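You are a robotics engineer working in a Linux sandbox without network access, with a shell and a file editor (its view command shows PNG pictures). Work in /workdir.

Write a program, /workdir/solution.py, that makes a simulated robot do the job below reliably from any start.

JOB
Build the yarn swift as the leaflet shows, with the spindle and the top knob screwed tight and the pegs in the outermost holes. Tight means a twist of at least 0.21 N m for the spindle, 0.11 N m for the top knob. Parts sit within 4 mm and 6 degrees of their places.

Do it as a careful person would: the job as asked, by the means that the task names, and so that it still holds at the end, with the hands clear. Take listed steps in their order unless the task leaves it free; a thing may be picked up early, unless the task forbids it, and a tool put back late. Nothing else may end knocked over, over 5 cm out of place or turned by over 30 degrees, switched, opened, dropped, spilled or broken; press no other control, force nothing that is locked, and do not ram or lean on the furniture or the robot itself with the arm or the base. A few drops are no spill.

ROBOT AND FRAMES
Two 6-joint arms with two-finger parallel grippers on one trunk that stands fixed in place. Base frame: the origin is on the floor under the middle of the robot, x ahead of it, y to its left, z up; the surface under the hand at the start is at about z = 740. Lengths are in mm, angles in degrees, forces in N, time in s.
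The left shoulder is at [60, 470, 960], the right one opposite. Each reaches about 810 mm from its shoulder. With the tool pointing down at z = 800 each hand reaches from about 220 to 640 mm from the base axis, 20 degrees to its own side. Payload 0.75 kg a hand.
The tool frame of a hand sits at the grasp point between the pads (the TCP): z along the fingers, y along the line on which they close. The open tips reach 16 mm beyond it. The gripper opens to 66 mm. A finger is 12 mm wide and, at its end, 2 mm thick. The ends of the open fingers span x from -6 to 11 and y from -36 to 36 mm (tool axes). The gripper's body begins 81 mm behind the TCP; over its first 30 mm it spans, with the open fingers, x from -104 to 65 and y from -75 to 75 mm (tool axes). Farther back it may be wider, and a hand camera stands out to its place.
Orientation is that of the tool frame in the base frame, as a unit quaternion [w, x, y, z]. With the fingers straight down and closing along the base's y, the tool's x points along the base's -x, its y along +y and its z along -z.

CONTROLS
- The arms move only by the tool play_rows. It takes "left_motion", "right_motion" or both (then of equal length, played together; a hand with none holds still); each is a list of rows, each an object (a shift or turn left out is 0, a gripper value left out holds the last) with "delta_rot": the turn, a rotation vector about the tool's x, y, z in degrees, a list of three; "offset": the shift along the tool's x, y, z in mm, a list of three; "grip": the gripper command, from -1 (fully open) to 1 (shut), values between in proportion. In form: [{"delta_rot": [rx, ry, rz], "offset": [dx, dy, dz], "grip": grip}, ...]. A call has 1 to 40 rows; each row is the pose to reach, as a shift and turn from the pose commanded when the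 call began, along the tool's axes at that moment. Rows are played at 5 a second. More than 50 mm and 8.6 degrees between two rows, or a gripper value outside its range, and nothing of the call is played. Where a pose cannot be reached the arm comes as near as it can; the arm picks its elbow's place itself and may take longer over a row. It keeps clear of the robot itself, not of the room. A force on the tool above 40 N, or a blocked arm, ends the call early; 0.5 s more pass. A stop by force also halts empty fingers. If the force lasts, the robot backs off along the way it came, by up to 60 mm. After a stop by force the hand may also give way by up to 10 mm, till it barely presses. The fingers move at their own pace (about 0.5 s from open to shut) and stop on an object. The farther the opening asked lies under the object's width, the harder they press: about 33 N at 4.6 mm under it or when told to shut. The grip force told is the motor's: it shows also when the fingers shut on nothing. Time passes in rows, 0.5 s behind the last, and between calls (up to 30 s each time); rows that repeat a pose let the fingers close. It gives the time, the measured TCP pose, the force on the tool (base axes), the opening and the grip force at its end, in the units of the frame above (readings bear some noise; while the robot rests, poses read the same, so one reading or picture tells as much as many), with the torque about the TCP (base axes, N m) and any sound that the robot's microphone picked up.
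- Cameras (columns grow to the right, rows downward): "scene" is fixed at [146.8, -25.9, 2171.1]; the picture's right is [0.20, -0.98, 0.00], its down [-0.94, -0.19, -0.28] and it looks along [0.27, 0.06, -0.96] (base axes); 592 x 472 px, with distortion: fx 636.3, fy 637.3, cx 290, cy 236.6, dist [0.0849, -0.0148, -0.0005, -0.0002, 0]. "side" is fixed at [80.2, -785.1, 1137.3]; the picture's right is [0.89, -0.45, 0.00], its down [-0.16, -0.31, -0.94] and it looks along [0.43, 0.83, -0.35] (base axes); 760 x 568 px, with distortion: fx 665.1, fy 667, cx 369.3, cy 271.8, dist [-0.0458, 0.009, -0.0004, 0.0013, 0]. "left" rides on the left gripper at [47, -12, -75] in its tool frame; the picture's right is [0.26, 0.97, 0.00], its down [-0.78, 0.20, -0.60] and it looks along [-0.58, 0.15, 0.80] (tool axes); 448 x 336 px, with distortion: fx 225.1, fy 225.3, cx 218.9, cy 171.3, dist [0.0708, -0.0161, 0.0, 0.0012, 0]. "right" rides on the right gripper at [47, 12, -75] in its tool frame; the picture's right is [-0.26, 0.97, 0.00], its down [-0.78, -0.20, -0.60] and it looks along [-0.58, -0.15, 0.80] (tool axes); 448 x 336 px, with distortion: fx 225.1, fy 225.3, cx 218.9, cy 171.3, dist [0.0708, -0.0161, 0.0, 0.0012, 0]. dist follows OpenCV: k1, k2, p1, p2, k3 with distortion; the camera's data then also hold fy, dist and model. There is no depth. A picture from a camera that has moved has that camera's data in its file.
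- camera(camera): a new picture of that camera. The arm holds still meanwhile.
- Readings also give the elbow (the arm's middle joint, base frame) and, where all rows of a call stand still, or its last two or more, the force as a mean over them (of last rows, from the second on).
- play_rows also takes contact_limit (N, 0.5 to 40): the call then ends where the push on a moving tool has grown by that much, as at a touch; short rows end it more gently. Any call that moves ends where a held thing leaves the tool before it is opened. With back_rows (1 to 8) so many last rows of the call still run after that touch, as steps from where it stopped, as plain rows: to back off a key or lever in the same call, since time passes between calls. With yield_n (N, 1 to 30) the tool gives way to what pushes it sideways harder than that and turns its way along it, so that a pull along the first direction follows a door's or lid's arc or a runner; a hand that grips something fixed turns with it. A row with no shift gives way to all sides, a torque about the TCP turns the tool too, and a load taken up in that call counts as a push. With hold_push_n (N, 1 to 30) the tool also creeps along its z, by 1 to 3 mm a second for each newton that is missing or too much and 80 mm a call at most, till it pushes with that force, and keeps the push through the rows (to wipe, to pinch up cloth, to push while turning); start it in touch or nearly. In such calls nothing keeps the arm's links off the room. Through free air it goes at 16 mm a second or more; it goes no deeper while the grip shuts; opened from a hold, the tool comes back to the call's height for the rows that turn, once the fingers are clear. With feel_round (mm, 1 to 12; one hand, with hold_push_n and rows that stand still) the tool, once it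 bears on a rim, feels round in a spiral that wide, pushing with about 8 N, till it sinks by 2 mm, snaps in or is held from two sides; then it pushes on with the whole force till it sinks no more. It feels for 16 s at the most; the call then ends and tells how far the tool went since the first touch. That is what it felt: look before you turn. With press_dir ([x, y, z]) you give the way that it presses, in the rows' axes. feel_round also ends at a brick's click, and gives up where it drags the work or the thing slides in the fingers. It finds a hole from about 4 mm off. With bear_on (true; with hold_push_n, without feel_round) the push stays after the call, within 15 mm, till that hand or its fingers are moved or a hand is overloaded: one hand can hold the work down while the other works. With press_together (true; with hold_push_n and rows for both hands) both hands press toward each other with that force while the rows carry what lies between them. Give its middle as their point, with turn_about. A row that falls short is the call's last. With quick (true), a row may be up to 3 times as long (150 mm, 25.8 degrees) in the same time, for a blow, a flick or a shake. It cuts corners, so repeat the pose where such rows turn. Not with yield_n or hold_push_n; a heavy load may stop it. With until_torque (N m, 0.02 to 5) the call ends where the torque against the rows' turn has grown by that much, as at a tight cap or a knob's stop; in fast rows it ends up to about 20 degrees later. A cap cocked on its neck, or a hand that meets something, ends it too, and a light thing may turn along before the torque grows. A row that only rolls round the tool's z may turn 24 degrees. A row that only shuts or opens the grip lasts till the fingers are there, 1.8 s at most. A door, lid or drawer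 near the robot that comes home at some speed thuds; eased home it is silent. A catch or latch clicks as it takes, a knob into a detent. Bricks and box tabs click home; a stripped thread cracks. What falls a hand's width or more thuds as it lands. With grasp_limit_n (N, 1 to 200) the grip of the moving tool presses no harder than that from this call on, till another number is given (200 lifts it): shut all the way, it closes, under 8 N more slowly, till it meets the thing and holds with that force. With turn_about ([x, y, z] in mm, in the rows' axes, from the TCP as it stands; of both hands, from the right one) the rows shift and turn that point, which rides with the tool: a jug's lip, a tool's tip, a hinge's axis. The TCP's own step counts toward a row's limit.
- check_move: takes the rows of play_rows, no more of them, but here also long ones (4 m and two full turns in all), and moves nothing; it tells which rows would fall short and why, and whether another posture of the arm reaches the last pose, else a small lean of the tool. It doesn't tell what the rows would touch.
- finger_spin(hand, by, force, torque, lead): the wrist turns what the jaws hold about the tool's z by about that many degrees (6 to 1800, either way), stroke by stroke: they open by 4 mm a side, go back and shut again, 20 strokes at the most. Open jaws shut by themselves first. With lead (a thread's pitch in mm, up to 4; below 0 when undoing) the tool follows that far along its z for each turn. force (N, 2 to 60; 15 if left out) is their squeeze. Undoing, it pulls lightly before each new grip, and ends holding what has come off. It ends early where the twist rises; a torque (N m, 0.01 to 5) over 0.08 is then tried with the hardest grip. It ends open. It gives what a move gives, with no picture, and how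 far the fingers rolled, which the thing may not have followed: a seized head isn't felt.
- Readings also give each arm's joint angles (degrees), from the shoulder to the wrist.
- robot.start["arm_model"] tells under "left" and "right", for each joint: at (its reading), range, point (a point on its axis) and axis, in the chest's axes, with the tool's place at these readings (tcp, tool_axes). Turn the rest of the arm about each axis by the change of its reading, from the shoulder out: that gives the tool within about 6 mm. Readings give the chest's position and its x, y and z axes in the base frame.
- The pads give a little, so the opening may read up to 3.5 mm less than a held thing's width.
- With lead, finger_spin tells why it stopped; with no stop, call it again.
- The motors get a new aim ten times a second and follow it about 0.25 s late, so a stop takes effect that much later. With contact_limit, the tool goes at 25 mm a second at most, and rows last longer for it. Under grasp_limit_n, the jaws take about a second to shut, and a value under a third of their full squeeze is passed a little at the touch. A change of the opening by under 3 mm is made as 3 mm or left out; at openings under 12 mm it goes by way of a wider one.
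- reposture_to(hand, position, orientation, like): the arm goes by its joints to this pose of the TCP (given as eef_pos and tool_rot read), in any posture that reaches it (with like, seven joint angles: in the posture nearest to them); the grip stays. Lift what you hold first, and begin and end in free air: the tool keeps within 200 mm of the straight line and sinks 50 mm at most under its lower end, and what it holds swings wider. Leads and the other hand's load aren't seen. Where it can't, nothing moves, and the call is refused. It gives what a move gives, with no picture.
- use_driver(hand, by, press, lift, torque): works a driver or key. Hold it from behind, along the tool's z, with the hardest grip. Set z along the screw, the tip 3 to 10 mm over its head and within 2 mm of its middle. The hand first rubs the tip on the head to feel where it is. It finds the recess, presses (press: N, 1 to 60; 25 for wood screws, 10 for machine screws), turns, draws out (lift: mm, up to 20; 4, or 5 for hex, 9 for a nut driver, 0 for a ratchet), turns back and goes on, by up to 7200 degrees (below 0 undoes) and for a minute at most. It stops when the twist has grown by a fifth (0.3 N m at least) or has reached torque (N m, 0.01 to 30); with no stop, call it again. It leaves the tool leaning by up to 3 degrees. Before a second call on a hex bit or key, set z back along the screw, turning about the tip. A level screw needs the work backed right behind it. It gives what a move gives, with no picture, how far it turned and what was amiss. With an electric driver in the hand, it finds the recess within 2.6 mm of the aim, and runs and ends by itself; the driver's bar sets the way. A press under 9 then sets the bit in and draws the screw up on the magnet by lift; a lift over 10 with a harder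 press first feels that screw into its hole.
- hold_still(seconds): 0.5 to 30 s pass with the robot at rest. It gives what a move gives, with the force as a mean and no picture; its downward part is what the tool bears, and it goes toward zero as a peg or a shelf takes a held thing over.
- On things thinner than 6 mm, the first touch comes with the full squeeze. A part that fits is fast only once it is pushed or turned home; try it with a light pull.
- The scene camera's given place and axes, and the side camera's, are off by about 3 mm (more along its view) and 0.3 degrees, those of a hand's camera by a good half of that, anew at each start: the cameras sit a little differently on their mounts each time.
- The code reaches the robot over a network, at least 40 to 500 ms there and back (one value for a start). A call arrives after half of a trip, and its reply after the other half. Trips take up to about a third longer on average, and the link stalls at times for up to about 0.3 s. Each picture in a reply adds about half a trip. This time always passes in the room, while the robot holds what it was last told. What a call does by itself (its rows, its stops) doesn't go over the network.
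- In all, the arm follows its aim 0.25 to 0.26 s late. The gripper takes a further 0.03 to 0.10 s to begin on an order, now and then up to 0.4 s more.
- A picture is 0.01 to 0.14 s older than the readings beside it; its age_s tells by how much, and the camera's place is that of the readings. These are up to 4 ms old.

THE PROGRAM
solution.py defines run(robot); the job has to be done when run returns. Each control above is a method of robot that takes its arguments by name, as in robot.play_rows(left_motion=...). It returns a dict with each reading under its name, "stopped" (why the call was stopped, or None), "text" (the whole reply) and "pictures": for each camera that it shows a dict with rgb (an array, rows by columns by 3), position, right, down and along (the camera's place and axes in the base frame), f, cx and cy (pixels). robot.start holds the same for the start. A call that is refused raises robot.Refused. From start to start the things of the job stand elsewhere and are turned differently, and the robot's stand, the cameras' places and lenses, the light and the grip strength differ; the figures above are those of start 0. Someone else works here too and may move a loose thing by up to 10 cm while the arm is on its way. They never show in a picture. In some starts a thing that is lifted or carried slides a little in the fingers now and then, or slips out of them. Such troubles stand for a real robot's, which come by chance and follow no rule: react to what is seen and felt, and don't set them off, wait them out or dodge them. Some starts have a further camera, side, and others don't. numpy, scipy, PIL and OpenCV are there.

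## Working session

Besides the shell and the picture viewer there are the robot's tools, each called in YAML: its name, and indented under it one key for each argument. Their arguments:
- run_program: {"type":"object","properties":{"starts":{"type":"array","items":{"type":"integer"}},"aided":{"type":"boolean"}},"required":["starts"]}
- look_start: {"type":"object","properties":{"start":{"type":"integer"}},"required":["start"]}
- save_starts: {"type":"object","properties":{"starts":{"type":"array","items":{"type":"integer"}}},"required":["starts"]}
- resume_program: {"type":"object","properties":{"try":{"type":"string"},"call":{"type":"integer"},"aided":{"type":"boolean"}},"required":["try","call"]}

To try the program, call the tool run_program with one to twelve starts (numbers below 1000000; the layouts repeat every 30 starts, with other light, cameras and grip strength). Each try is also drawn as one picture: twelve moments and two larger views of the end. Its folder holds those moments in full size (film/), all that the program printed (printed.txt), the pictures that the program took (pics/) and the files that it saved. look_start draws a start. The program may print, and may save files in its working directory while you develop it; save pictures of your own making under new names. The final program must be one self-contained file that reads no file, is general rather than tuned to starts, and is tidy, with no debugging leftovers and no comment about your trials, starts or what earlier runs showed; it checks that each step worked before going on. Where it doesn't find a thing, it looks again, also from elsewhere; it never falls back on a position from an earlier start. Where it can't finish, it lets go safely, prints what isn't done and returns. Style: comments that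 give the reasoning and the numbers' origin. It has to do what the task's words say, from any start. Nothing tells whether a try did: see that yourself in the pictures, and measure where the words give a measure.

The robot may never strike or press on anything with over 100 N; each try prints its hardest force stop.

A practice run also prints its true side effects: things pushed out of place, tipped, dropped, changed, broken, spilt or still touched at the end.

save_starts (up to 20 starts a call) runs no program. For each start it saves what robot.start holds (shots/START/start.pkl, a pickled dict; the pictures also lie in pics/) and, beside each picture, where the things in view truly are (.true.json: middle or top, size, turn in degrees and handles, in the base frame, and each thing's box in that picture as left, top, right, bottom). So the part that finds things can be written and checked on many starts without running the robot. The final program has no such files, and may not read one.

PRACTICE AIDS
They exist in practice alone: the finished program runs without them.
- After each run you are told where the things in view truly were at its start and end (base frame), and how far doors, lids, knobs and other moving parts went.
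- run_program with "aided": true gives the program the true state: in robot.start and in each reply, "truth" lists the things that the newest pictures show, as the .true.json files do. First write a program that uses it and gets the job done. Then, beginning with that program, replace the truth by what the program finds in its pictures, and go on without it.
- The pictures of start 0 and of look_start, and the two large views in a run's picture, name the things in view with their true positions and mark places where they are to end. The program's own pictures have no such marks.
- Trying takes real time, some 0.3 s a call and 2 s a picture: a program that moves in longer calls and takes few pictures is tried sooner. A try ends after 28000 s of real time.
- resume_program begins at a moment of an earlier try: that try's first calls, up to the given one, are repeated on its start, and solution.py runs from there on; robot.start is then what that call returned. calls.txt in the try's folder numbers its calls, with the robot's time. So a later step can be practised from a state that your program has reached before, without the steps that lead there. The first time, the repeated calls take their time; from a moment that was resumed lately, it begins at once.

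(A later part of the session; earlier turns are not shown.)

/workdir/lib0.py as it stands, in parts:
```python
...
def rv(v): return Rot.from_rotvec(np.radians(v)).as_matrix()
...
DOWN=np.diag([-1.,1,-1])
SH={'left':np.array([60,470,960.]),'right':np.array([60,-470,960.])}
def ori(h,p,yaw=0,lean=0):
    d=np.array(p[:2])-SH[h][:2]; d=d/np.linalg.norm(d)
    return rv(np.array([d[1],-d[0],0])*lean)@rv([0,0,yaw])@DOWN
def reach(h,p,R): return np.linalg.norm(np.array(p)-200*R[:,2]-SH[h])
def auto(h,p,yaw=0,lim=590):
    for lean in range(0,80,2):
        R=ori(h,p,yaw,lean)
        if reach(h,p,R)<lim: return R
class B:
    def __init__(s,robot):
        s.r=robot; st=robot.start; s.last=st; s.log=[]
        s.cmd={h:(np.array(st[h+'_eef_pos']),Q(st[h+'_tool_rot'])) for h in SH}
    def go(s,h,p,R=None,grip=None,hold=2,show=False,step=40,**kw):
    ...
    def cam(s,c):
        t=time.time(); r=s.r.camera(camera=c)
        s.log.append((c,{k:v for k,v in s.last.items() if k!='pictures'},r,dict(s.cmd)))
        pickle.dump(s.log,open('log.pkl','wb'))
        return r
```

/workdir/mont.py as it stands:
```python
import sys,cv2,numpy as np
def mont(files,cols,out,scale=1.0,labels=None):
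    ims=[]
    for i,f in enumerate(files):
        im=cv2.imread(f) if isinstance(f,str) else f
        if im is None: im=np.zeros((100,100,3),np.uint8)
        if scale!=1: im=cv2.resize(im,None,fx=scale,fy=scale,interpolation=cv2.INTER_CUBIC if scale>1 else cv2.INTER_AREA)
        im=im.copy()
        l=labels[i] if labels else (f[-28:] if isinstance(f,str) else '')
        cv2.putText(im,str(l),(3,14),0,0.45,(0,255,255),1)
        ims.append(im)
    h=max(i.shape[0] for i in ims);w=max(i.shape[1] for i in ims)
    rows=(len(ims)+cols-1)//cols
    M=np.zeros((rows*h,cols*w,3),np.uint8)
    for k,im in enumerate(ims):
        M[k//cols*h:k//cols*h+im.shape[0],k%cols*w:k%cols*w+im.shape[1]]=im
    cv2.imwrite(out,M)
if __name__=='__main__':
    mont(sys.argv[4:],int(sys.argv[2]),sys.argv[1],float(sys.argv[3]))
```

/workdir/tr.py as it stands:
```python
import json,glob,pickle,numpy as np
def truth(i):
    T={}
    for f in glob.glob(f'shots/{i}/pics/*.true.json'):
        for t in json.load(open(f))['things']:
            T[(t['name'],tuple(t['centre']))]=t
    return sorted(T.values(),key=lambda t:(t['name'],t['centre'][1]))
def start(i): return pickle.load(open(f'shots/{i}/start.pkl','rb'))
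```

View /workdir/v/a.png

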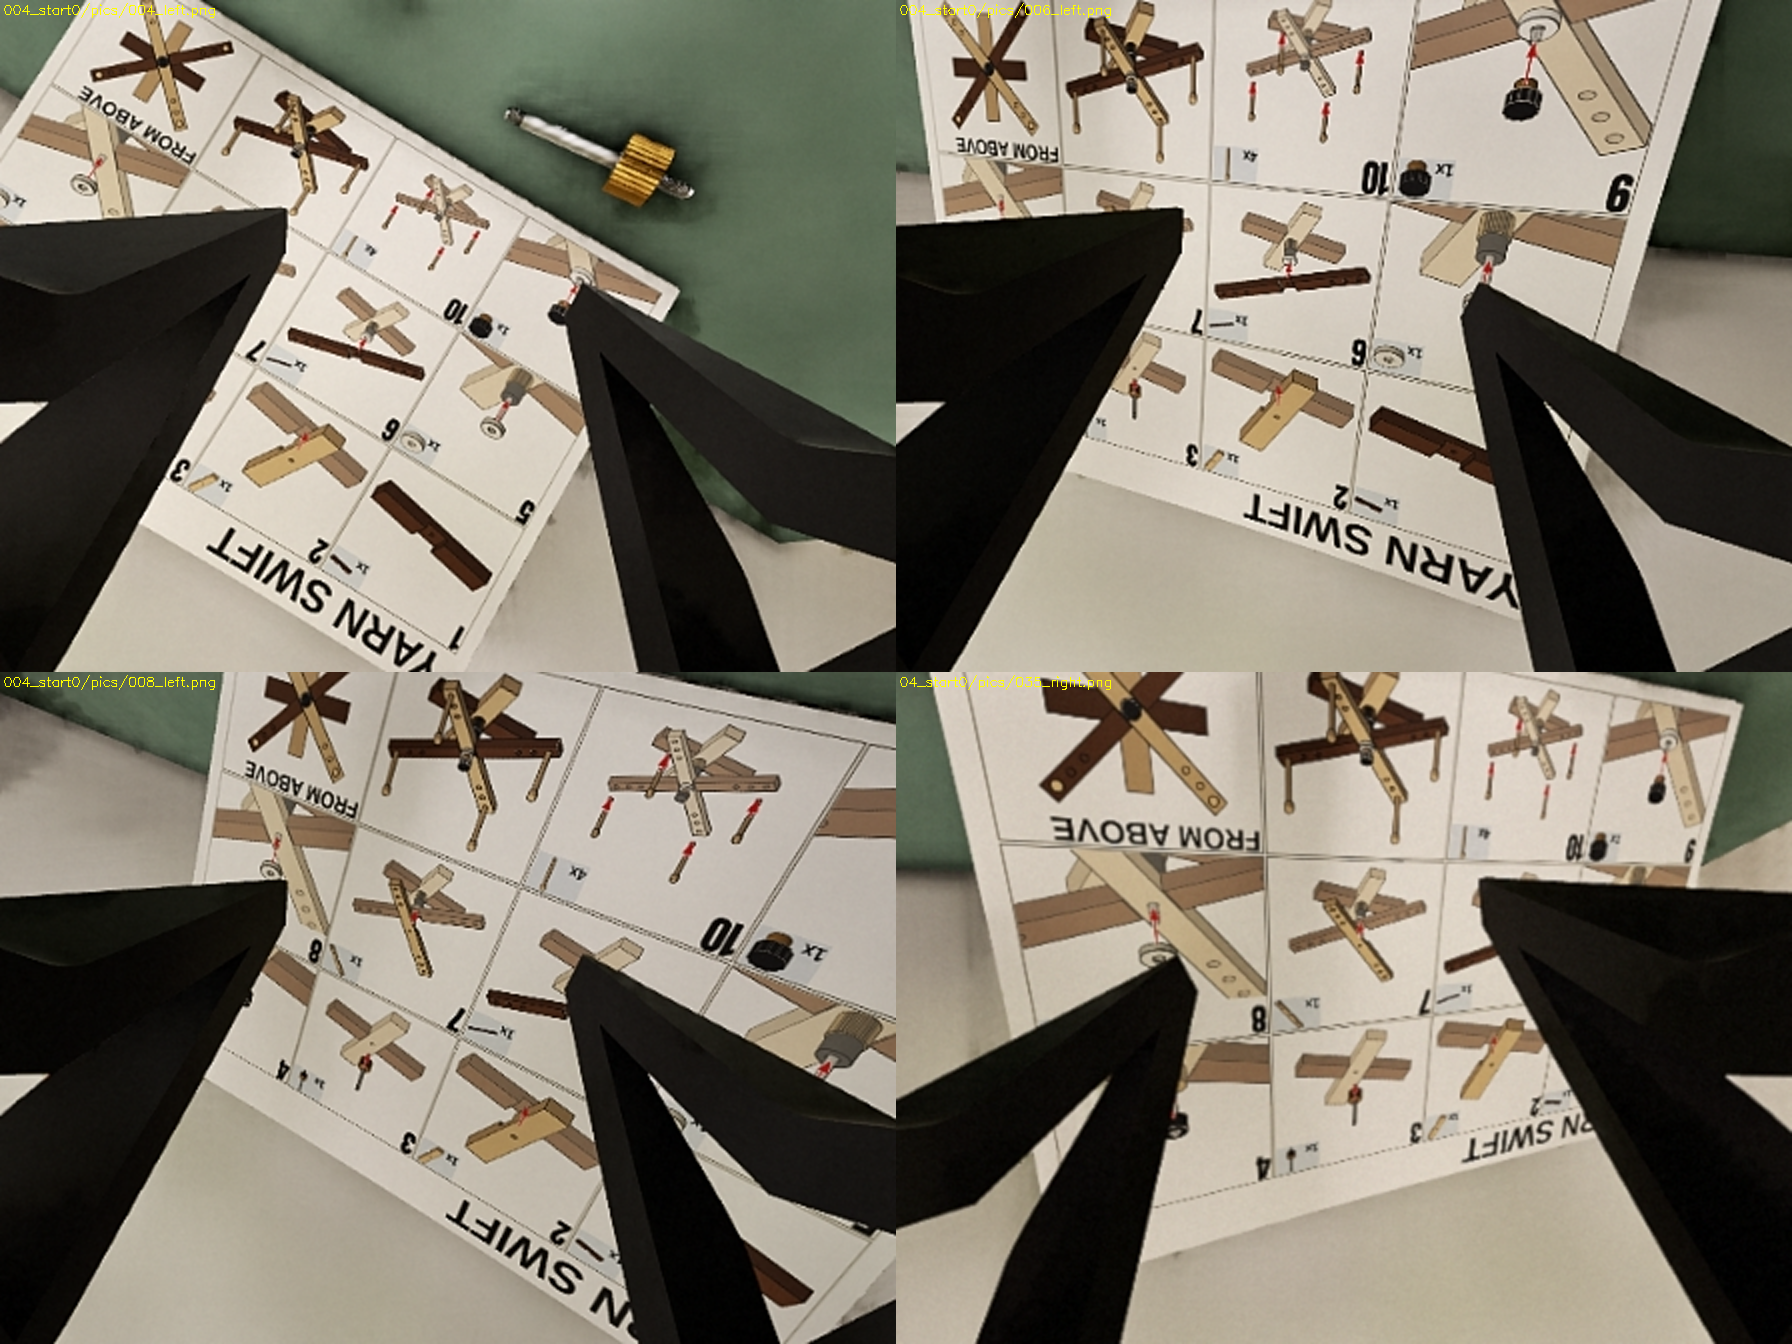

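View /workdir/v/b.png

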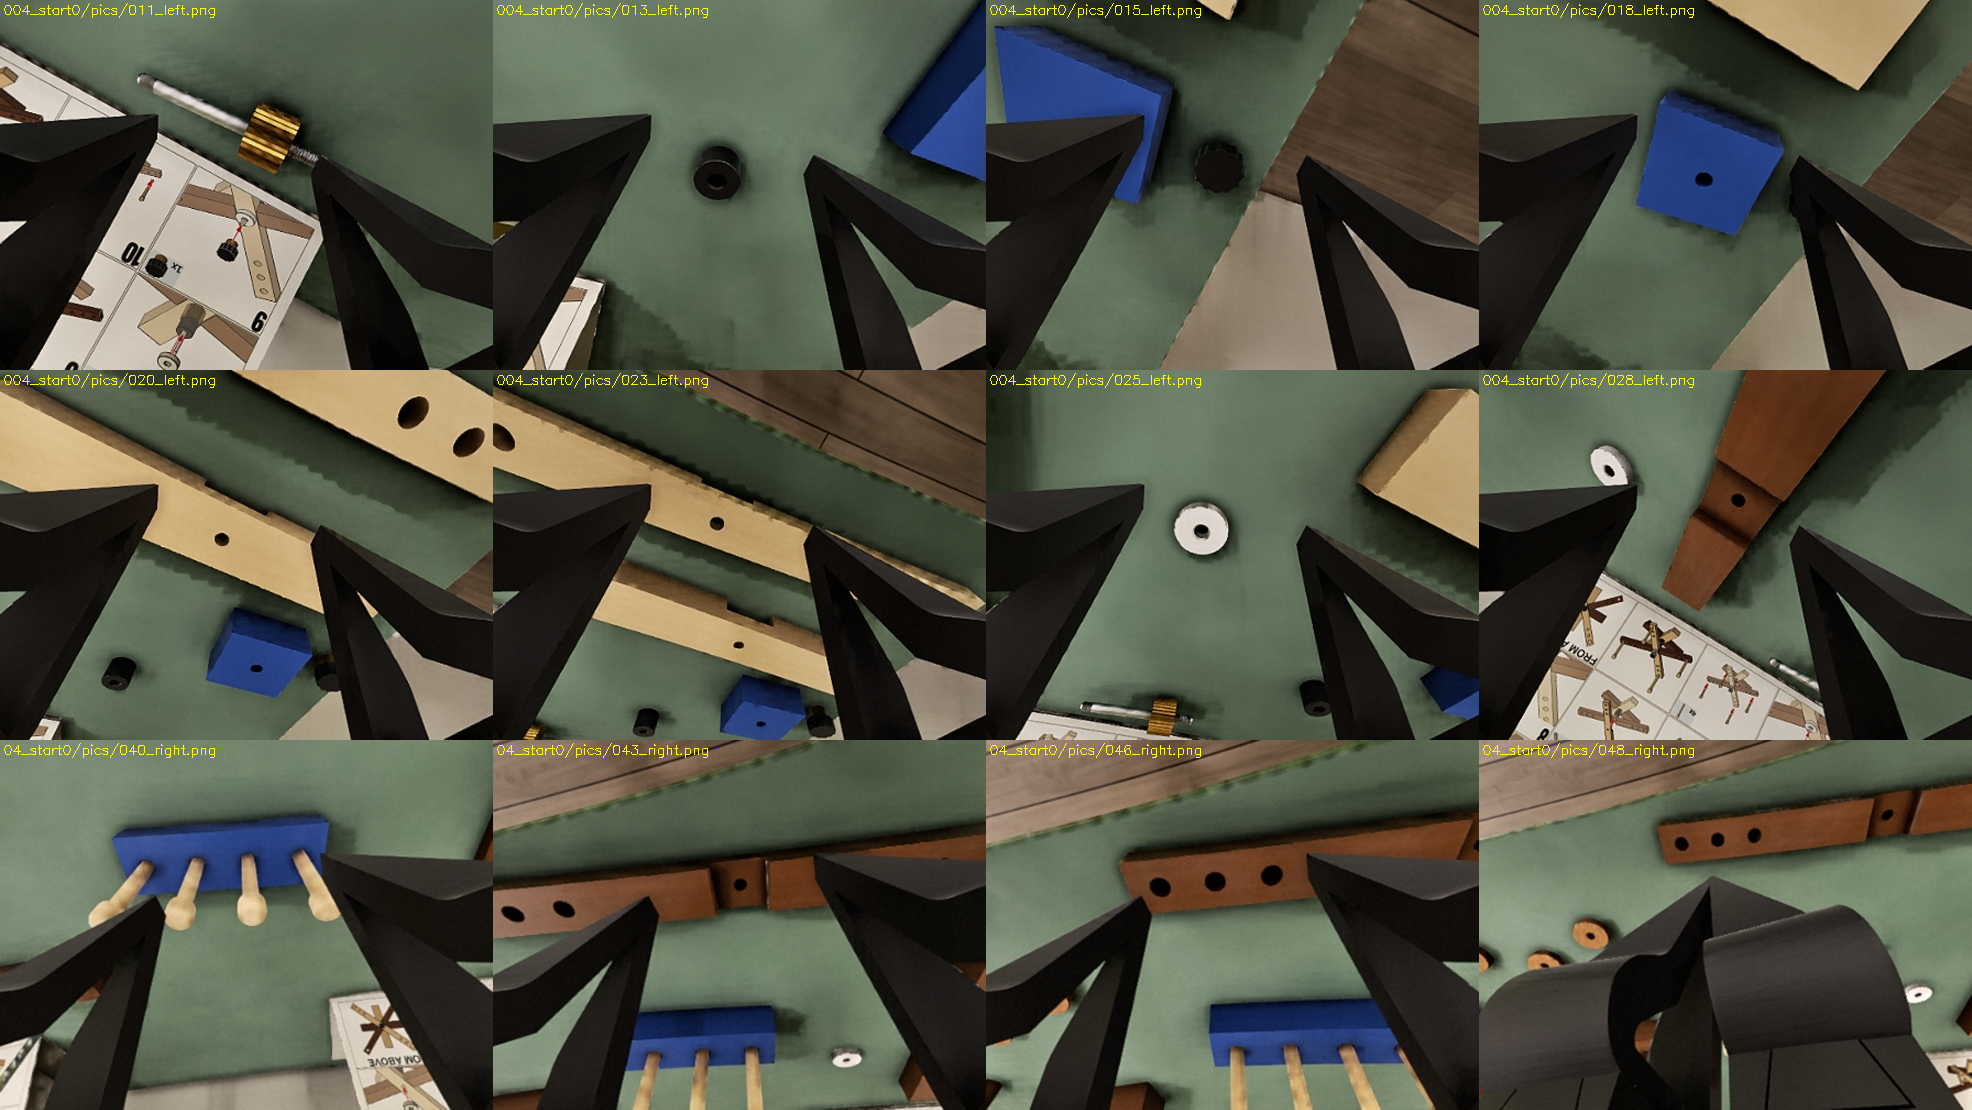

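```bash
cd /workdir; cat > geo.py <<'E'
import math
import numpy as np, cv2
from scipy.spatial import ConvexHull
from scipy.spatial.transform import Rotation
def rot(v): return cv2.Rodrigues(np.radians(np.asarray(v,float)))[0]
def rotvec(R): return np.degrees(Rotation.from_matrix(R).as_rotvec())
def quat(q): return Rotation.from_quat([q[1],q[2],q[3],q[0]]).as_matrix()
def pose(p=(0,0,0),R=np.eye(3)):
    T=np.eye(4); T[:3,:3]=R; T[:3,3]=p; return T
def inv(T): return pose(-T[:3,:3].T@T[:3,3],T[:3,:3].T)
def app(T,P): return np.asarray(P,float)@T[:3,:3].T+T[:3,3]
def unit(v): return v/np.linalg.norm(v,axis=-1,keepdims=True)
TABLE,DARK,LIGHT,WHITE,BLACK,BLUE,BRASS,STEEL,HOLE,FINGER,OTHER=range(11)
class Solid:
    def __init__(s,V,mat):
        s.V=V=np.array(V,float); s.mat=mat
        h=ConvexHull(V)
        eq,face=np.unique(np.round(h.equations,5)+0.,axis=0,return_inverse=True); face=face.ravel()
        s.N,s.D=eq[:,:3],eq[:,3]
        E=[]
        for i,(tri,nb) in enumerate(zip(h.simplices,h.neighbors)):
            for k in range(3):
                if face[i]<face[nb[k]]: E.append((tri[(k+1)%3],tri[(k+2)%3],face[i],face[nb[k]]))
        s.E=np.array(E); s.c=(V.min(0)+V.max(0))/2; s.r=np.linalg.norm(V-s.c,axis=1).max()
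def box(x0,x1,w,z0,z1,mat): return Solid([(x,y,z) for x in(x0,x1) for y in(-w/2,w/2) for z in(z0,z1)],mat)
def lathe(prof,mat,x=0,n=24):
    a=np.arange(n)*2*np.pi/n
    return Solid([(x+d/2*math.cos(t),d/2*math.sin(t),z) for d,z in prof for t in a],mat)
def cyl(d,z0,z1,mat,x=0): return lathe([(d,z0),(d,z1)],mat,x)
def hole(d,z,x=0): return cyl(d,z-.02,z+.02,HOLE,x)
def bar(L,w,h,mat,up,notch,d,holes=(),dh=13):
    S=[box(-L/2,-notch/2,w,0,h,mat),box(notch/2,L/2,w,0,h,mat),box(-notch/2,notch/2,w,0 if up else h/2,h/2 if up else h,mat),hole(d,h/2 if up else h)]
    return S+[hole(dh,h,sg*x) for x in holes for sg in(-1,1)]
SHAPES={
 'base':bar(250,44,24,DARK,True,45,9),'foot':bar(250,44,24,LIGHT,False,45,9),
 'dark':bar(400,34,18,DARK,True,35,9,(120,150,180)),'light':bar(400,34,18,LIGHT,False,35,9,(120,150,180)),
 'washer':[cyl(32,0,8,WHITE),hole(9,8)],'spacer':[cyl(26,0,20,BLACK)],'knob':[cyl(16,0,10,BRASS),cyl(30,10,24,BLACK)],
 'spindle':[cyl(8,0,22,STEEL),cyl(30,22,44,BRASS),cyl(8,44,106,STEEL)],
 'peg':[cyl(12,0,98,LIGHT),cyl(19,98,118,LIGHT)],
 'stand':[box(-35,35,70,0,28,BLUE),hole(9,28)],'rack':[box(-95,95,56,0,30,BLUE)]}
class View:
    def __init__(s,pic):
        s.rgb=pic.get('rgb'); s.f=np.array([pic['f'],pic.get('fy',pic['f'])]); s.c=np.array([pic['cx'],pic['cy']]); s.dist=np.array(pic.get('dist',np.zeros(5)),float)
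        u,_,v=np.linalg.svd(np.array([pic['right'],pic['down'],pic['along']],float).T)
        s.T=pose(pic['position'],u@v); s.h,s.w=s.rgb.shape[:2]
    def pixel(s,C):
        x,y=C[...,0]/C[...,2],C[...,1]/C[...,2]; k1,k2,p1,p2,k3=s.dist
        r=np.minimum(x*x+y*y,2.2); g=1+r*(k1+r*(k2+r*k3))
        return np.stack([x*g+2*p1*x*y+p2*(r+2*x*x),y*g+p1*(r+2*y*y)+2*p2*x*y],-1)*s.f+s.c
    def project(s,P): return s.pixel(app(inv(s.T),P))
    def rays(s,uv):
        K=np.array([[s.f[0],0,s.c[0]],[0,s.f[1],s.c[1]],[0,0,1]])
        n=cv2.undistortPoints(np.asarray(uv,float).reshape(-1,1,2),K,s.dist).reshape(-1,2)
        return np.c_[n,np.ones(len(n))]
def cast(items,rays):
    """items: (solid, pose in camera frame). returns index of the first solid hit, and depth"""
    best=np.full(len(rays),np.inf); who=np.full(len(rays),-1); U=unit(rays)
    for i,(s,T) in enumerate(items):
        c=app(T,s.c); d2=c@c
        k=np.nonzero(U@c>math.sqrt(d2-s.r**2))[0] if d2>s.r**2 else np.arange(len(rays))
        if not len(k): continue
        N=s.N@T[:3,:3].T; D=N@T[:3,3]-s.D
        den=rays[k]@N.T
        t=D/np.where(np.abs(den)<1e-12,1e-12,den)
        tin=np.where(den<-1e-12,t,0).max(1); tout=np.where(den>=-1e-12,t,np.inf).min(1)
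        hit=(tin<tout)&(tin<best[k]); best[k[hit]]=tin[hit]; who[k[hit]]=i
    return who,best
E
cat > tw.py <<'E'
from geo import *
def world(things):
    W=[]
    arms=sorted([t for t in things if t['name']=='swift arm'],key=lambda t:t['centre'][1])
    for t in things:
        k={'swift base bar':'base','swift foot bar':'foot','thick washer':'washer','spindle block':'stand','peg block':'rack','top knob':'knob','spacer':'spacer','spindle':'spindle','yarn peg':'peg'}.get(t['name'])
        if t['name']=='swift arm': k='dark' if t['centre'][1]<50 else 'light'
        if k is None: continue
        R=rot([0,0,t['yaw']])
        if k=='spindle' and t['tilt']>45: R=R@rot([0,t['tilt'],0])
        W.append((k,pose(np.array(t['centre'])-R[:,2]*t['size'][2]/2,R)))
    return W
def labels(v,W,step=1):
    yy,xx=np.mgrid[0:v.h:step,0:v.w:step]
    rays=v.rays(np.c_[xx.ravel(),yy.ravel()])
    items=[(s,inv(v.T)@T) for k,T in W for s in SHAPES[k]]
    who,_=cast(items,rays)
    m=np.array([s.mat for s,_ in items]+[TABLE])
    return m[who].reshape(xx.shape)
E
python3 - <<'E'
from tw import *
from tr import *
np.set_printoptions(precision=2,suppress=True,linewidth=200)
for i in range(0,30,2):
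    s=start(i); W=world(truth(i))
    for c in ('scene','side'):
        v=View(s['pictures'][c]); L=labels(v,W)
        im=v.rgb.astype(float)
        g=(im[...,1]>im[...,0]*1.1)&(im[...,1]>im[...,2]*1.03)&(im[...,1]>40)
        o=[np.median(im[g],0).astype(int)]
        for m in (DARK,LIGHT,WHITE,BLACK,BLUE,BRASS):
            k=cv2.erode((L==m).astype(np.uint8),np.ones((3,3)))>0
            o.append(np.median(im[k],0).astype(int) if k.any() else None)
        print(i,c,*o)
E
```

```text
0 scene [125 143 114] [114  67  39] [238 206 150] [255 254 241] [23 20 13] [ 54  83 151] [151 101  34]
0 side [117 138 116] [103  61  32] [206 183 138] [166 160 154] [4 5 5] [ 33  56 118] [75 51 12]
2 scene [101 131 114] [89 58 36] [198 181 140] [239 243 239] [17 19 18] [ 33  62 135] [22 24 24]
2 side [103 140 127] [84 73 55] [153 145 109] [101 114 115] [6 9 8] [ 34  62 132] [41 32  7]
4 scene [140 157 134] [133  87  58] [243 224 192] [247 241 237] [60 56 51] [ 78 103 170] [150 104  43]
4 side [150 173 148] [103  99  81] [212 191 150] [153 157 142] [21 20 14] [ 47  72 124] [171 133  68]
6 scene [129 146 113] [120  71  40] [254 234 190] [255 255 245] [52 46 38] [ 69  94 158] [169 122  51]
6 side [125 145 114] [107  66  39] [220 196 148] [129 127 117] [9 8 3] [ 50  75 135] [61 41  9]
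8 scene [129 161 144] [99 76 51] [227 214 176] [249 254 251] [27 32 29] [ 67 104 189] [54 56 52]
8 side [150 179 163] [91 60 59] [173 156 120] [188 189 188] [23 27 27] [61 64 69] [137 157 146]
10 scene [110 132 112] [94 60 36] [131 113  98] [102 118 102] [31 30 26] [ 48  71 136] [18 16 11]
10 side [ 88 107  88] [60 54 46] [182 154 109] [233 234 231] [17 18 15] [ 37  61 120] [171 135  61]
12 scene [124 150 133] [88 58 38] [212 187 157] [147 149 144] [41 41 40] [ 63  90 158] [76 58 24]
12 side [100 127 112] [91 62 45] [218 201 169] [168 170 169] [ 8 13 10] [ 42  77 164] [106  75  21]
14 scene [145 165 140] [129  81  56] [251 229 191] [254 249 247] [33 32 26] [ 59  88 163] [36 33 27]
14 side [136 161 136] [82 63 38] [216 195 146] [120 134 117] [5 6 2] [ 46  72 139] [117  88  37]
16 scene [116 143 129] [107  76  56] [218 208 180] [234 244 247] [27 29 28] [ 51  78 155] [176 138  57]
16 side [118 139 117] [120  94  75] [230 209 184] [247 246 240] [23 23 21] [15 34 84] [84 57 14]
18 scene [116 138 108] [121  79  48] [240 213 160] [249 243 227] [33 33 26] [ 49  75 136] [99 65 23]
18 side [111 140 115] [96 62 36] [220 196 138] [198 200 193] [15 17 14] [ 32  53 109] [68 46  9]
20 scene [ 94 126 116] [101  78  59] [216 206 179] [153 171 165] [28 32 32] [ 40  67 139] [134 109  59]
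20 side [ 82 108  97] [88 77 62] [165 151 134] [100 126 118] [21 25 24] [58 76 90] [65 52 16]
22 scene [138 172 153] [131  88  56] [84 88 81] [254 255 255] [32 35 32] None [78 99 67]
22 side [116 147 128] [57 52 40] [197 179 143] [ 93 112 100] [7 9 6] None [70 53 15]
24 scene [160 182 157] [161 114  82] [254 245 209] [250 252 252] [110 103  95] [ 86 119 179] [185 151  80]
24 side [155 184 157] [163 118  84] [254 252 214] [254 254 254] [20 23 15] [ 34  64 137] [75 53 10]
26 scene [106 129 106] [82 56 33] [200 172 119] [249 245 237] [19 19 14] [ 44  75 147] [96 64 13]
26 side [79 98 78] [111  82  63] [184 163 124] [183 186 174] [8 8 6] [ 33  60 122] [141 102  35]
28 scene [113 136 108] [104  65  39] [231 206 156] [232 227 215] [27 25 20] [ 49  75 141] [122  82  20]
28 side [100 124 104] [89 57 35] [185 164 119] [217 218 214] [6 8 4] [ 33  55 113] [70 46 10]
```

```bash
cd /workdir; cat lib0.py > solution.py; cat >> solution.py <<'E'
def run(robot):
    b=B(robot); go=b.go; cam=b.cam
    rng=np.random.default_rng(1)
    PARK={'left':[150,720,1050],'right':[150,-720,1050]}
    for h in SH:
        sg=1 if h=='left' else -1
        go(h,[300,sg*470,1060],DOWN); go(h,PARK[h],rv([0,0,sg*60])@DOWN)
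    cam('scene')
    for h in SH:
        sg=1 if h=='left' else -1
        go(h,[300,sg*470,1060],DOWN)
        T=robot.start['truth']
        if isinstance(T,dict): T=T['things']
        bars=[np.array(t['centre']) for t in T if t['name'].startswith('swift') and t['centre'][1]*sg>-60]
        p0=np.array([380,sg*100,910.])
        go(h,p0,DOWN)
        for g in (-1,-.6,-.2,.1,.4,.7,1,-1):
            go(h,p0,DOWN,grip=g,hold=3)
            cam(h)
        for d in ([30,0,0],[-30,0,0],[0,30,0],[0,-30,0],[0,0,30],[0,0,-20]):
            go(h,p0+d,DOWN,hold=0); go(h,p0,DOWN); cam(h)
        for d in ([0,0,15],[0,0,-15],[10,0,0],[-10,0,0],[0,10,0],[0,-10,0]):
            go(h,p0,DOWN@rv(d),hold=0); go(h,p0,DOWN); cam(h)
        for k in range(26):
            c=bars[k%len(bars)]
            p=np.array([c[0]+rng.uniform(-50,50),c[1]+rng.uniform(-90,90),rng.uniform(830,930) if h=='left' else rng.uniform(905,960)])
            p[0]=np.clip(p[0],260,560)
            yaw=rng.uniform(-80,80)-sg*20
            R=auto(h,p,yaw)
            if k%3==0 and reach(h,p,ori(h,p,yaw))<590 and reach(h,p,ori(h,p,yaw))>400: R=ori(h,p,yaw,rng.uniform(10,35))
            go(h,p,R); cam(h)
        go(h,[300,sg*470,1060],DOWN); go(h,PARK[h],rv([0,0,sg*60])@DOWN)
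E
```

```text
(no output)
```

run_program:
  starts: [0,12]
  aided: true

```text
start 0: the program ran to its end; ended at 316 s after 221 calls; force stops 0; side effects: none; picture: runs/005_start0/film.png
truly, at the start (base frame, mm): swift base bar middle [537.0, -28.0, 752.0], turned -5.0 degrees; swift foot bar middle [411.0, 321.0, 752.0], turned -95.0 degrees; spacer middle [605.0, 277.0, 750.0], turned -145.0 degrees; thick washer middle [575.0, -128.0, 744.0], turned -133.0 degrees; swift arm middle [320.0, -199.0, 749.0], turned -97.0 degrees; swift arm middle [315.0, 267.0, 749.0], turned -92.0 degrees; thick washer middle [477.0, 124.0, 744.0], turned 101.0 degrees; yarn peg middle [486.0, -227.0, 807.0], turned -100.0 degrees; yarn peg middle [478.0, -274.0, 807.0], turned -100.0 degrees; yarn peg middle [470.0, -321.0, 807.0], turned -100.0 degrees; yarn peg middle [462.0, -369.0, 807.0], turned -100.0 degrees; spindle middle [685.0, 126.0, 755.0], turned -85.0 degrees; top knob middle [514.0, 465.0, 752.0], turned -21.0 degrees; spindle block middle [518.0, 390.0, 754.0], turned -90.0 degrees; peg block middle [474.0, -298.0, 755.0], turned -100.0 degrees
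truly, at the end (base frame, mm): swift base bar middle [537.0, -28.0, 752.0], turned -5.0 degrees; swift foot bar middle [411.0, 321.0, 752.0], turned -95.0 degrees; spacer middle [605.0, 277.0, 750.0], turned -145.0 degrees; thick washer middle [575.0, -128.0, 744.0], turned -133.0 degrees; swift arm middle [320.0, -199.0, 749.0], turned -97.0 degrees; swift arm middle [315.0, 267.0, 749.0], turned -92.0 degrees; thick washer middle [477.0, 124.0, 744.0], turned 101.0 degrees; yarn peg middle [486.0, -227.0, 807.0], turned -100.0 degrees; yarn peg middle [478.0, -274.0, 807.0], turned -100.0 degrees; yarn peg middle [470.0, -321.0, 807.0], turned -100.0 degrees; yarn peg middle [462.0, -369.0, 807.0], turned -100.0 degrees; spindle middle [685.0, 126.0, 755.0], turned -85.0 degrees; top knob middle [514.0, 465.0, 752.0], turned -21.0 degrees; cork brake ring middle [378.0, -680.0, 744.0], turned -90.0 degrees; cork brake ring middle [408.0, -600.0, 744.0], turned -90.0 degrees; cork brake ring middle [378.0, -520.0, 744.0], turned -90.0 degrees
11.4, -1.4] w 65.8 None 239.1 2.12
go r [ 306.8 -269.2  916.2] err [-0.4  3.3 -1. ] [0.6 0.3 0.7] F [4.9, 4.8, -1.3] w 65.8 None 242.6 2.09
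go r [518.4 -61.7 936.7] err [-2.5  1.5 -1.7] [ 0.2  0.7 -0.1] F [-12.6, -10.1, -2.7] w 65.8 None 246.9 2.85
go r [ 347.5 -146.6  946.8] err [ 1.7  0.2 -3.5] [-0.4  0.5  0.1] F [6.6, 6.6, -0.5] w 65.8 None 250.0 2.06
go r [560.    6.1 932.5] err [ 1.2 -2.1 -1.2] [-0.1  0.6  0.1] F [-11.8, -13.1, -1.6] w 65.8 None 253.9 2.5
go r [ 318.8 -250.7  912.3] err [ 0.7  2.3 -2.7] [ 0.4  0.4 -0.9] F [5.7, 4.2, -0.9] w 65.8 None 257.5 2.28
go r [560.  -64.9 947.3] err [-2.5  1.7 -2.3] [0.1 0.9 0.1] F [-13.2, -9.6, -3.1] w 65.8 None 260.6 1.95
go r [ 284.9 -115.3  927.1] err [ 0.3  3.  -4.4] [-0.2  0.1  0. ] F [4.9, 7.6, -2.0] w 65.8 None 263.7 1.82
go r [560.  -95.6 945.3] err [-2.2  2.  -1.9] [0.  0.5 0.2] F [-12.9, -11.0, -3.6] w 65.8 None 266.6 1.83
go r [ 309.2 -247.3  951.3] err [ 1.3  3.7 -1.4] [ 0.3  0.5 -0.5] F [5.2, 3.5, -0.3] w 65.8 None 269.7 1.93
go r [560.   -5.5 943.1] err [-1.8 -0.2 -0.8] [-0.   1.1  0. ] F [-13.2, -11.6, -3.1] w 65.8 None 273.0 2.13
go r [ 300.9 -217.8  956.8] err [ 1.2 -0.6 -1.4] [ 0.2  0.2 -0.1] F [5.6, 3.6, 0.6] w 65.8 None 276.3 1.76
go r [560.  -53.2 940.3] err [-2.1  5.1 -2. ] [ 0.3  0.8 -0.3] F [-12.9, -9.7, -2.0] w 65.8 None 279.4 1.5
go r [ 308.1 -198.3  905.9] err [ 1.1  2.1 -3.3] [ 0.4  0.5 -0.7] F [4.0, 4.0, -1.4] w 65.8 None 282.5 1.47
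go r [560.  -66.6 946.2] err [-2.   1.9 -0.3] [0.2 0.5 0.4] F [0.6, 1.0, 2.3] w 65.8 None 285.7 1.55
go r [ 290.9 -126.1  905.9] err [ 2.   1.8 -2.9] [-0.2  0.1  0.2] F [4.9, 6.5, -2.2] w 65.8 None 288.6 1.44
go r [560.  -70.8 951.7] err [ 0.9  0.  -2.6] [ 0.   0.4 -0.5] F [-12.3, -9.0, -3.9] w 65.8 None 291.4 1.76
go r [ 350.6 -175.5  924.9] err [-0.4  1.1 -1.8] [-0.1  0.6 -0.7] F [6.0, 6.7, -0.9] w 65.8 None 294.1 1.61
go r [531.7 -51.1 931.2] err [-2.6  2.8 -0.9] [0.1 0.6 0.4] F [-13.2, -10.8, -1.7] w 65.8 None 298.3 2.28
go r [ 292.3 -187.8  926.3] err [ 1.2  1.4 -4.1] [ 0.1  0.5 -0.7] F [5.2, 6.1, 0.2] w 65.8 None 302.6 2.44
go r [547.5  37.  945.3] err [-3.  -1.2 -0.3] [-0.4  0.6  0.1] F [-11.4, -12.1, -2.6] w 65.8 None 306.0 2.15
go r [ 298.8 -148.1  918.8] err [ 1.   2.1 -3.4] [-0.3  0.4  0.4] F [5.0, 6.0, -0.4] w 65.8 None 309.9 2.48
go r [ 300. -470. 1060.] err [-1.4  0.9 -9.1] [ 1.1  1.  -0.2] F [0.7, 1.3, -4.1] w 65.8 None 313.2 2.37
go r [ 150. -720. 1050.] err [ -1.1   6.2 -11.4] [ 2.5 -0.1  0.7] F [-1.4, 6.3, -3.2] w 65.8 None 315.9 1.99

start 12: the program ran to its end; ended at 282 s after 221 calls; force stops 0; side effects: none; picture: runs/005_start12/film.png
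truly, at the start (base frame, mm): swift base bar middle [465.0, 46.0, 752.0], turned 79.0 degrees; swift foot bar middle [333.0, 187.0, 752.0], turned -85.0 degrees; spacer middle [428.0, 245.0, 750.0], turned -61.0 degrees; thick washer middle [515.0, -196.0, 744.0], turned -60.0 degrees; swift arm middle [273.0, -230.0, 749.0], turned -84.0 degrees; swift arm middle [251.0, 214.0, 749.0], turned -88.0 degrees; thick washer middle [542.0, 3.0, 744.0], turned -85.0 degrees; yarn peg middle [378.0, -219.0, 807.0], turned -78.0 degrees; yarn peg middle [388.0, -265.0, 807.0], turned -78.0 degrees; yarn peg middle [398.0, -312.0, 807.0], turned -78.0 degrees; yarn peg middle [408.0, -359.0, 807.0], turned -78.0 degrees; spindle middle [545.0, 366.0, 755.0], turned -81.0 degrees; top knob middle [558.0, 122.0, 752.0], turned -179.0 degrees; peg block middle [393.0, -289.0, 755.0], turned -78.0 degrees; spindle block middle [418.0, 340.0, 754.0], turned -90.0 degrees
truly, at the end (base frame, mm): swift base bar middle [465.0, 46.0, 752.0], turned 79.0 degrees; swift foot bar middle [333.0, 187.0, 752.0], turned -85.0 degrees; spacer middle [428.0, 245.0, 750.0], turned -61.0 degrees; thick washer middle [515.0, -196.0, 744.0], turned -60.0 degrees; swift arm middle [273.0, -230.0, 749.0], turned -84.0 degrees; swift arm middle [251.0, 214.0, 749.0], turned -88.0 degrees; thick washer middle [542.0, 3.0, 744.0], turned -85.0 degrees; yarn peg middle [378.0, -219.0, 807.0], turned -78.0 degrees; yarn peg middle [388.0, -265.0, 807.0], turned -78.0 degrees; yarn peg middle [398.0, -312.0, 807.0], turned -78.0 degrees; yarn peg middle [408.0, -359.0, 807.0], turned -78.0 degrees; spindle middle [545.0, 366.0, 755.0], turned -81.0 degrees; top knob middle [558.0, 122.0,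 752.0], turned -179.0 degrees; cork brake ring middle [278.0, -730.0, 744.0], turned -90.0 degrees; cork brake ring middle [308.0, -650.0, 744.0], turned -90.0 degrees; cork brake ring middle [278.0, -570.0, 744.0], turned -90.0 degrees
3.3, -2.0] w 66.0 None 203.2 2.62
go r [ 260.  -268.9  922.3] err [ 0.6  0.8 -0.1] [ 0.6 -0.2  0. ] F [3.5, 5.1, -0.6] w 66.0 None 206.3 2.19
go r [472.7 130.9 947.6] err [-1.   2.1  2.6] [-0.5  0.6  0.1] F [-10.9, -14.3, -1.8] w 66.0 None 209.8 2.53
go r [ 298.9 -212.5  955.5] err [ 1.5  2.  -2.4] [0.  0.  0.3] F [4.7, 5.8, -0.6] w 66.0 None 212.9 2.19
go r [465.  -30.1 931.9] err [ 5.4 -3.1  0.6] [-0.1  0.3 -0.2] F [-9.9, -12.8, -2.6] w 66.0 None 216.0 2.27
go r [ 260.  -228.9  948.2] err [3.4 0.7 0.9] [ 0.2 -0.3 -0.4] F [4.1, 5.2, -0.3] w 66.0 None 218.7 1.91
go r [491.9  50.6 913.2] err [-6.2  2.3 -2.2] [-0.4  0.4 -0. ] F [-11.1, -13.0, -1.4] w 66.0 None 222.6 2.76
go r [ 263.2 -266.9  951.6] err [1.6 2.  1.1] [ 0.1 -0.3  0.9] F [3.8, 3.5, 0.3] w 66.0 None 227.3 3.39
go r [488.4 -10.2 926.6] err [ 1.  -2.6 -0.1] [-0.3  0.1 -0.5] F [-10.9, -11.4, -3.0] w 66.0 None 230.2 1.82
go r [ 307.1 -249.8  958.6] err [-0.8  2.5  2.2] [ 0.1 -0.1 -0.2] F [4.8, 4.7, -0.6] w 66.0 None 233.2 2.05
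go r [484.4  49.9 922. ] err [ 1.8 -4.6 -2.2] [-0.6  0.   0.1] F [-9.9, -12.6, -1.0] w 66.0 None 236.1 2.04
go r [ 317.1 -283.8  959.4] err [ 0.3  3.3 -1.3] [ 0.2  0.3 -0.1] F [4.4, 5.3, -0.6] w 66.0 None 239.2 2.24
go r [451.   71.5 926. ] err [ 2.1 -0.1 -0.2] [-0.4 -0.1  0.1] F [-9.1, -13.0, -2.4] w 66.0 None 242.3 2.15
go r [ 273.4 -317.   932.1] err [ 2.2 -0.6  1.4] [0.5 0.  0.2] F [4.2, 5.2, -0.7] w 66.0 None 246.0 2.65
go r [443.5  90.7 929.4] err [ 2.3 -4.1 -2. ] [-0.7  0.1 -0.2] F [-3.2, -5.1, 1.4] w 66.0 None 250.3 3.13
go r [ 313.5 -317.   921.7] err [1.7 1.8 1. ] [ 0.6  0.2 -0.2] F [3.8, 3.1, -0.6] w 66.0 None 254.9 2.99
go r [441.2 108.8 938.3] err [ 1.7  1.5 -0.5] [-0.6  0.1  0. ] F [-8.0, -14.5, -2.0] w 66.0 None 258.4 2.57
go r [ 286.  -254.7  946.8] err [ 0.1  3.7 -0.9] [ 0.1 -0.2  0.6] F [4.6, 4.4, -0.2] w 66.0 None 262.7 2.93
go r [459.7  22.9 931.2] err [-0.1 -4.8 -3. ] [-0.4  0.5 -0.9] F [-8.9, -12.0, -1.8] w 66.0 None 265.6 1.5
go r [ 260.  -218.8  926.3] err [ 2.4 -0.2  0.4] [ 0.1  0.1 -0.5] F [4.1, 4.5, -1.2] w 66.0 None 269.6 1.99
go r [475.5 111.  945.3] err [-0.6 -4.9 -3.5] [-0.9  0.1 -0.1] F [-9.4, -13.6, -1.5] w 66.0 None 272.7 1.62
go r [ 260.  -179.1  918.8] err [ 1.3 -0.2 -1.3] [-0.2 -0.2  0.6] F [3.4, 5.3, -0.7] w 66.0 None 276.2 2.02
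go r [ 300. -470. 1060.] err [-3.5 -0.7 -4.2] [ 1.1  0.7 -0.1] F [-0.7, 1.8, -3.9] w 66.0 None 279.1 1.78
go r [ 150. -720. 1050.] err [ -0.8   2.3 -10.1] [ 2.  -0.4  0.4] F [0.9, 2.0, -1.1] w 66.0 None 281.7 1.68
```

```bash
cd /workdir; python3 - <<'E'
import pickle,cv2,numpy as np
from mont import mont
from geo import *
L=pickle.load(open('runs/005_start0/log.pkl','rb'))
ims=[];lab=[]
for c,r,p,cmd in L[1:8]:
    im=p['pictures'][c]['rgb'][...,::-1].astype(float)/255
    im=(im**0.55*255).astype(np.uint8)
    im=cv2.resize(im,None,fx=2,fy=2,interpolation=cv2.INTER_CUBIC)
    for x in range(0,448,40): cv2.putText(im,str(x),(2*x,668),0,.35,(0,0,255)); cv2.line(im,(2*x,650),(2*x,658),(0,0,255))
    for y in range(0,336,40): cv2.putText(im,str(y),(10,2*y+4),0,.35,(0,0,255)); cv2.line(im,(0,2*y),(8,2*y),(0,0,255))
    ims.append(im); lab.append(r['left_grip_width'])
print(lab)
mont([ims[i] for i in (0,2,4,6)],2,'v/a.png',1,[lab[i] for i in (0,2,4,6)])
for st in (0,12):
  L=pickle.load(open(f'runs/005_start{st}/log.pkl','rb'))
  for i in (1,20,30,50,70):
    c,r,p,cmd=L[i]; v=View(p['pictures'][c]); T=inv(pose(r[c+'_eef_pos'],quat(r[c+'_tool_rot'])))@v.T
    print(st,c,np.round(T[:3,3],2),np.round(T[:3,2],4),np.round(T[:3,0],4),v.c,v.dist)
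E
```

```text
[66.0, 53.0, 40.0, 29.9, 20.0, 9.9, 0.0]
0 left [ 47.25 -12.39 -75.41] [-0.5772  0.1529  0.8021] [0.2562 0.9666 0.    ] [218.9 171.3] [ 0.0708 -0.0161  0.      0.0012  0.    ]
0 left [ 47.27 -12.26 -75.22] [-0.5777  0.1519  0.802 ] [0.2562 0.9666 0.0015] [218.9 171.3] [ 0.0708 -0.0161  0.      0.0012  0.    ]
0 left [ 47.38 -12.6  -75.3 ] [-0.5762  0.1523  0.803 ] [ 0.2555  0.9668 -0.    ] [218.9 171.3] [ 0.0708 -0.0161  0.      0.0012  0.    ]
0 right [ 47.95  12.19 -74.32] [-0.5768 -0.153   0.8025] [-2.573e-01  9.663e-01 -7.000e-04] [218.9 171.3] [ 0.0708 -0.0161  0.      0.0012  0.    ]
0 right [ 48.53  11.88 -74.6 ] [-0.5776 -0.152   0.802 ] [-0.2566  0.9665 -0.0016] [218.9 171.3] [ 0.0708 -0.0161  0.      0.0012  0.    ]
12 left [ 46.53 -12.14 -75.37] [-0.5762  0.1528  0.8029] [ 2.557e-01  9.667e-01 -5.000e-04] [218.9 171.3] [ 0.0708 -0.0161  0.      0.0012  0.    ]
12 left [ 46.88 -12.41 -75.41] [-0.5775  0.1522  0.802 ] [2.552e-01 9.669e-01 2.000e-04] [218.9 171.3] [ 0.0708 -0.0161  0.      0.0012  0.    ]
12 left [ 46.97 -12.57 -75.52] [-0.5776  0.154   0.8016] [ 2.564e-01  9.666e-01 -9.000e-04] [218.9 171.3] [ 0.0708 -0.0161  0.      0.0012  0.    ]
12 right [ 46.85  13.45 -74.27] [-0.576  -0.1529  0.803 ] [-2.569e-01  9.664e-01 -3.000e-04] [218.9 171.3] [ 0.0708 -0.0161  0.      0.0012  0.    ]
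12 right [ 46.2   12.76 -74.6 ] [-0.5769 -0.1529  0.8024] [-2.572e-01  9.664e-01 -7.000e-04] [218.9 171.3] [ 0.0708 -0.0161  0.      0.0012  0.    ]
```

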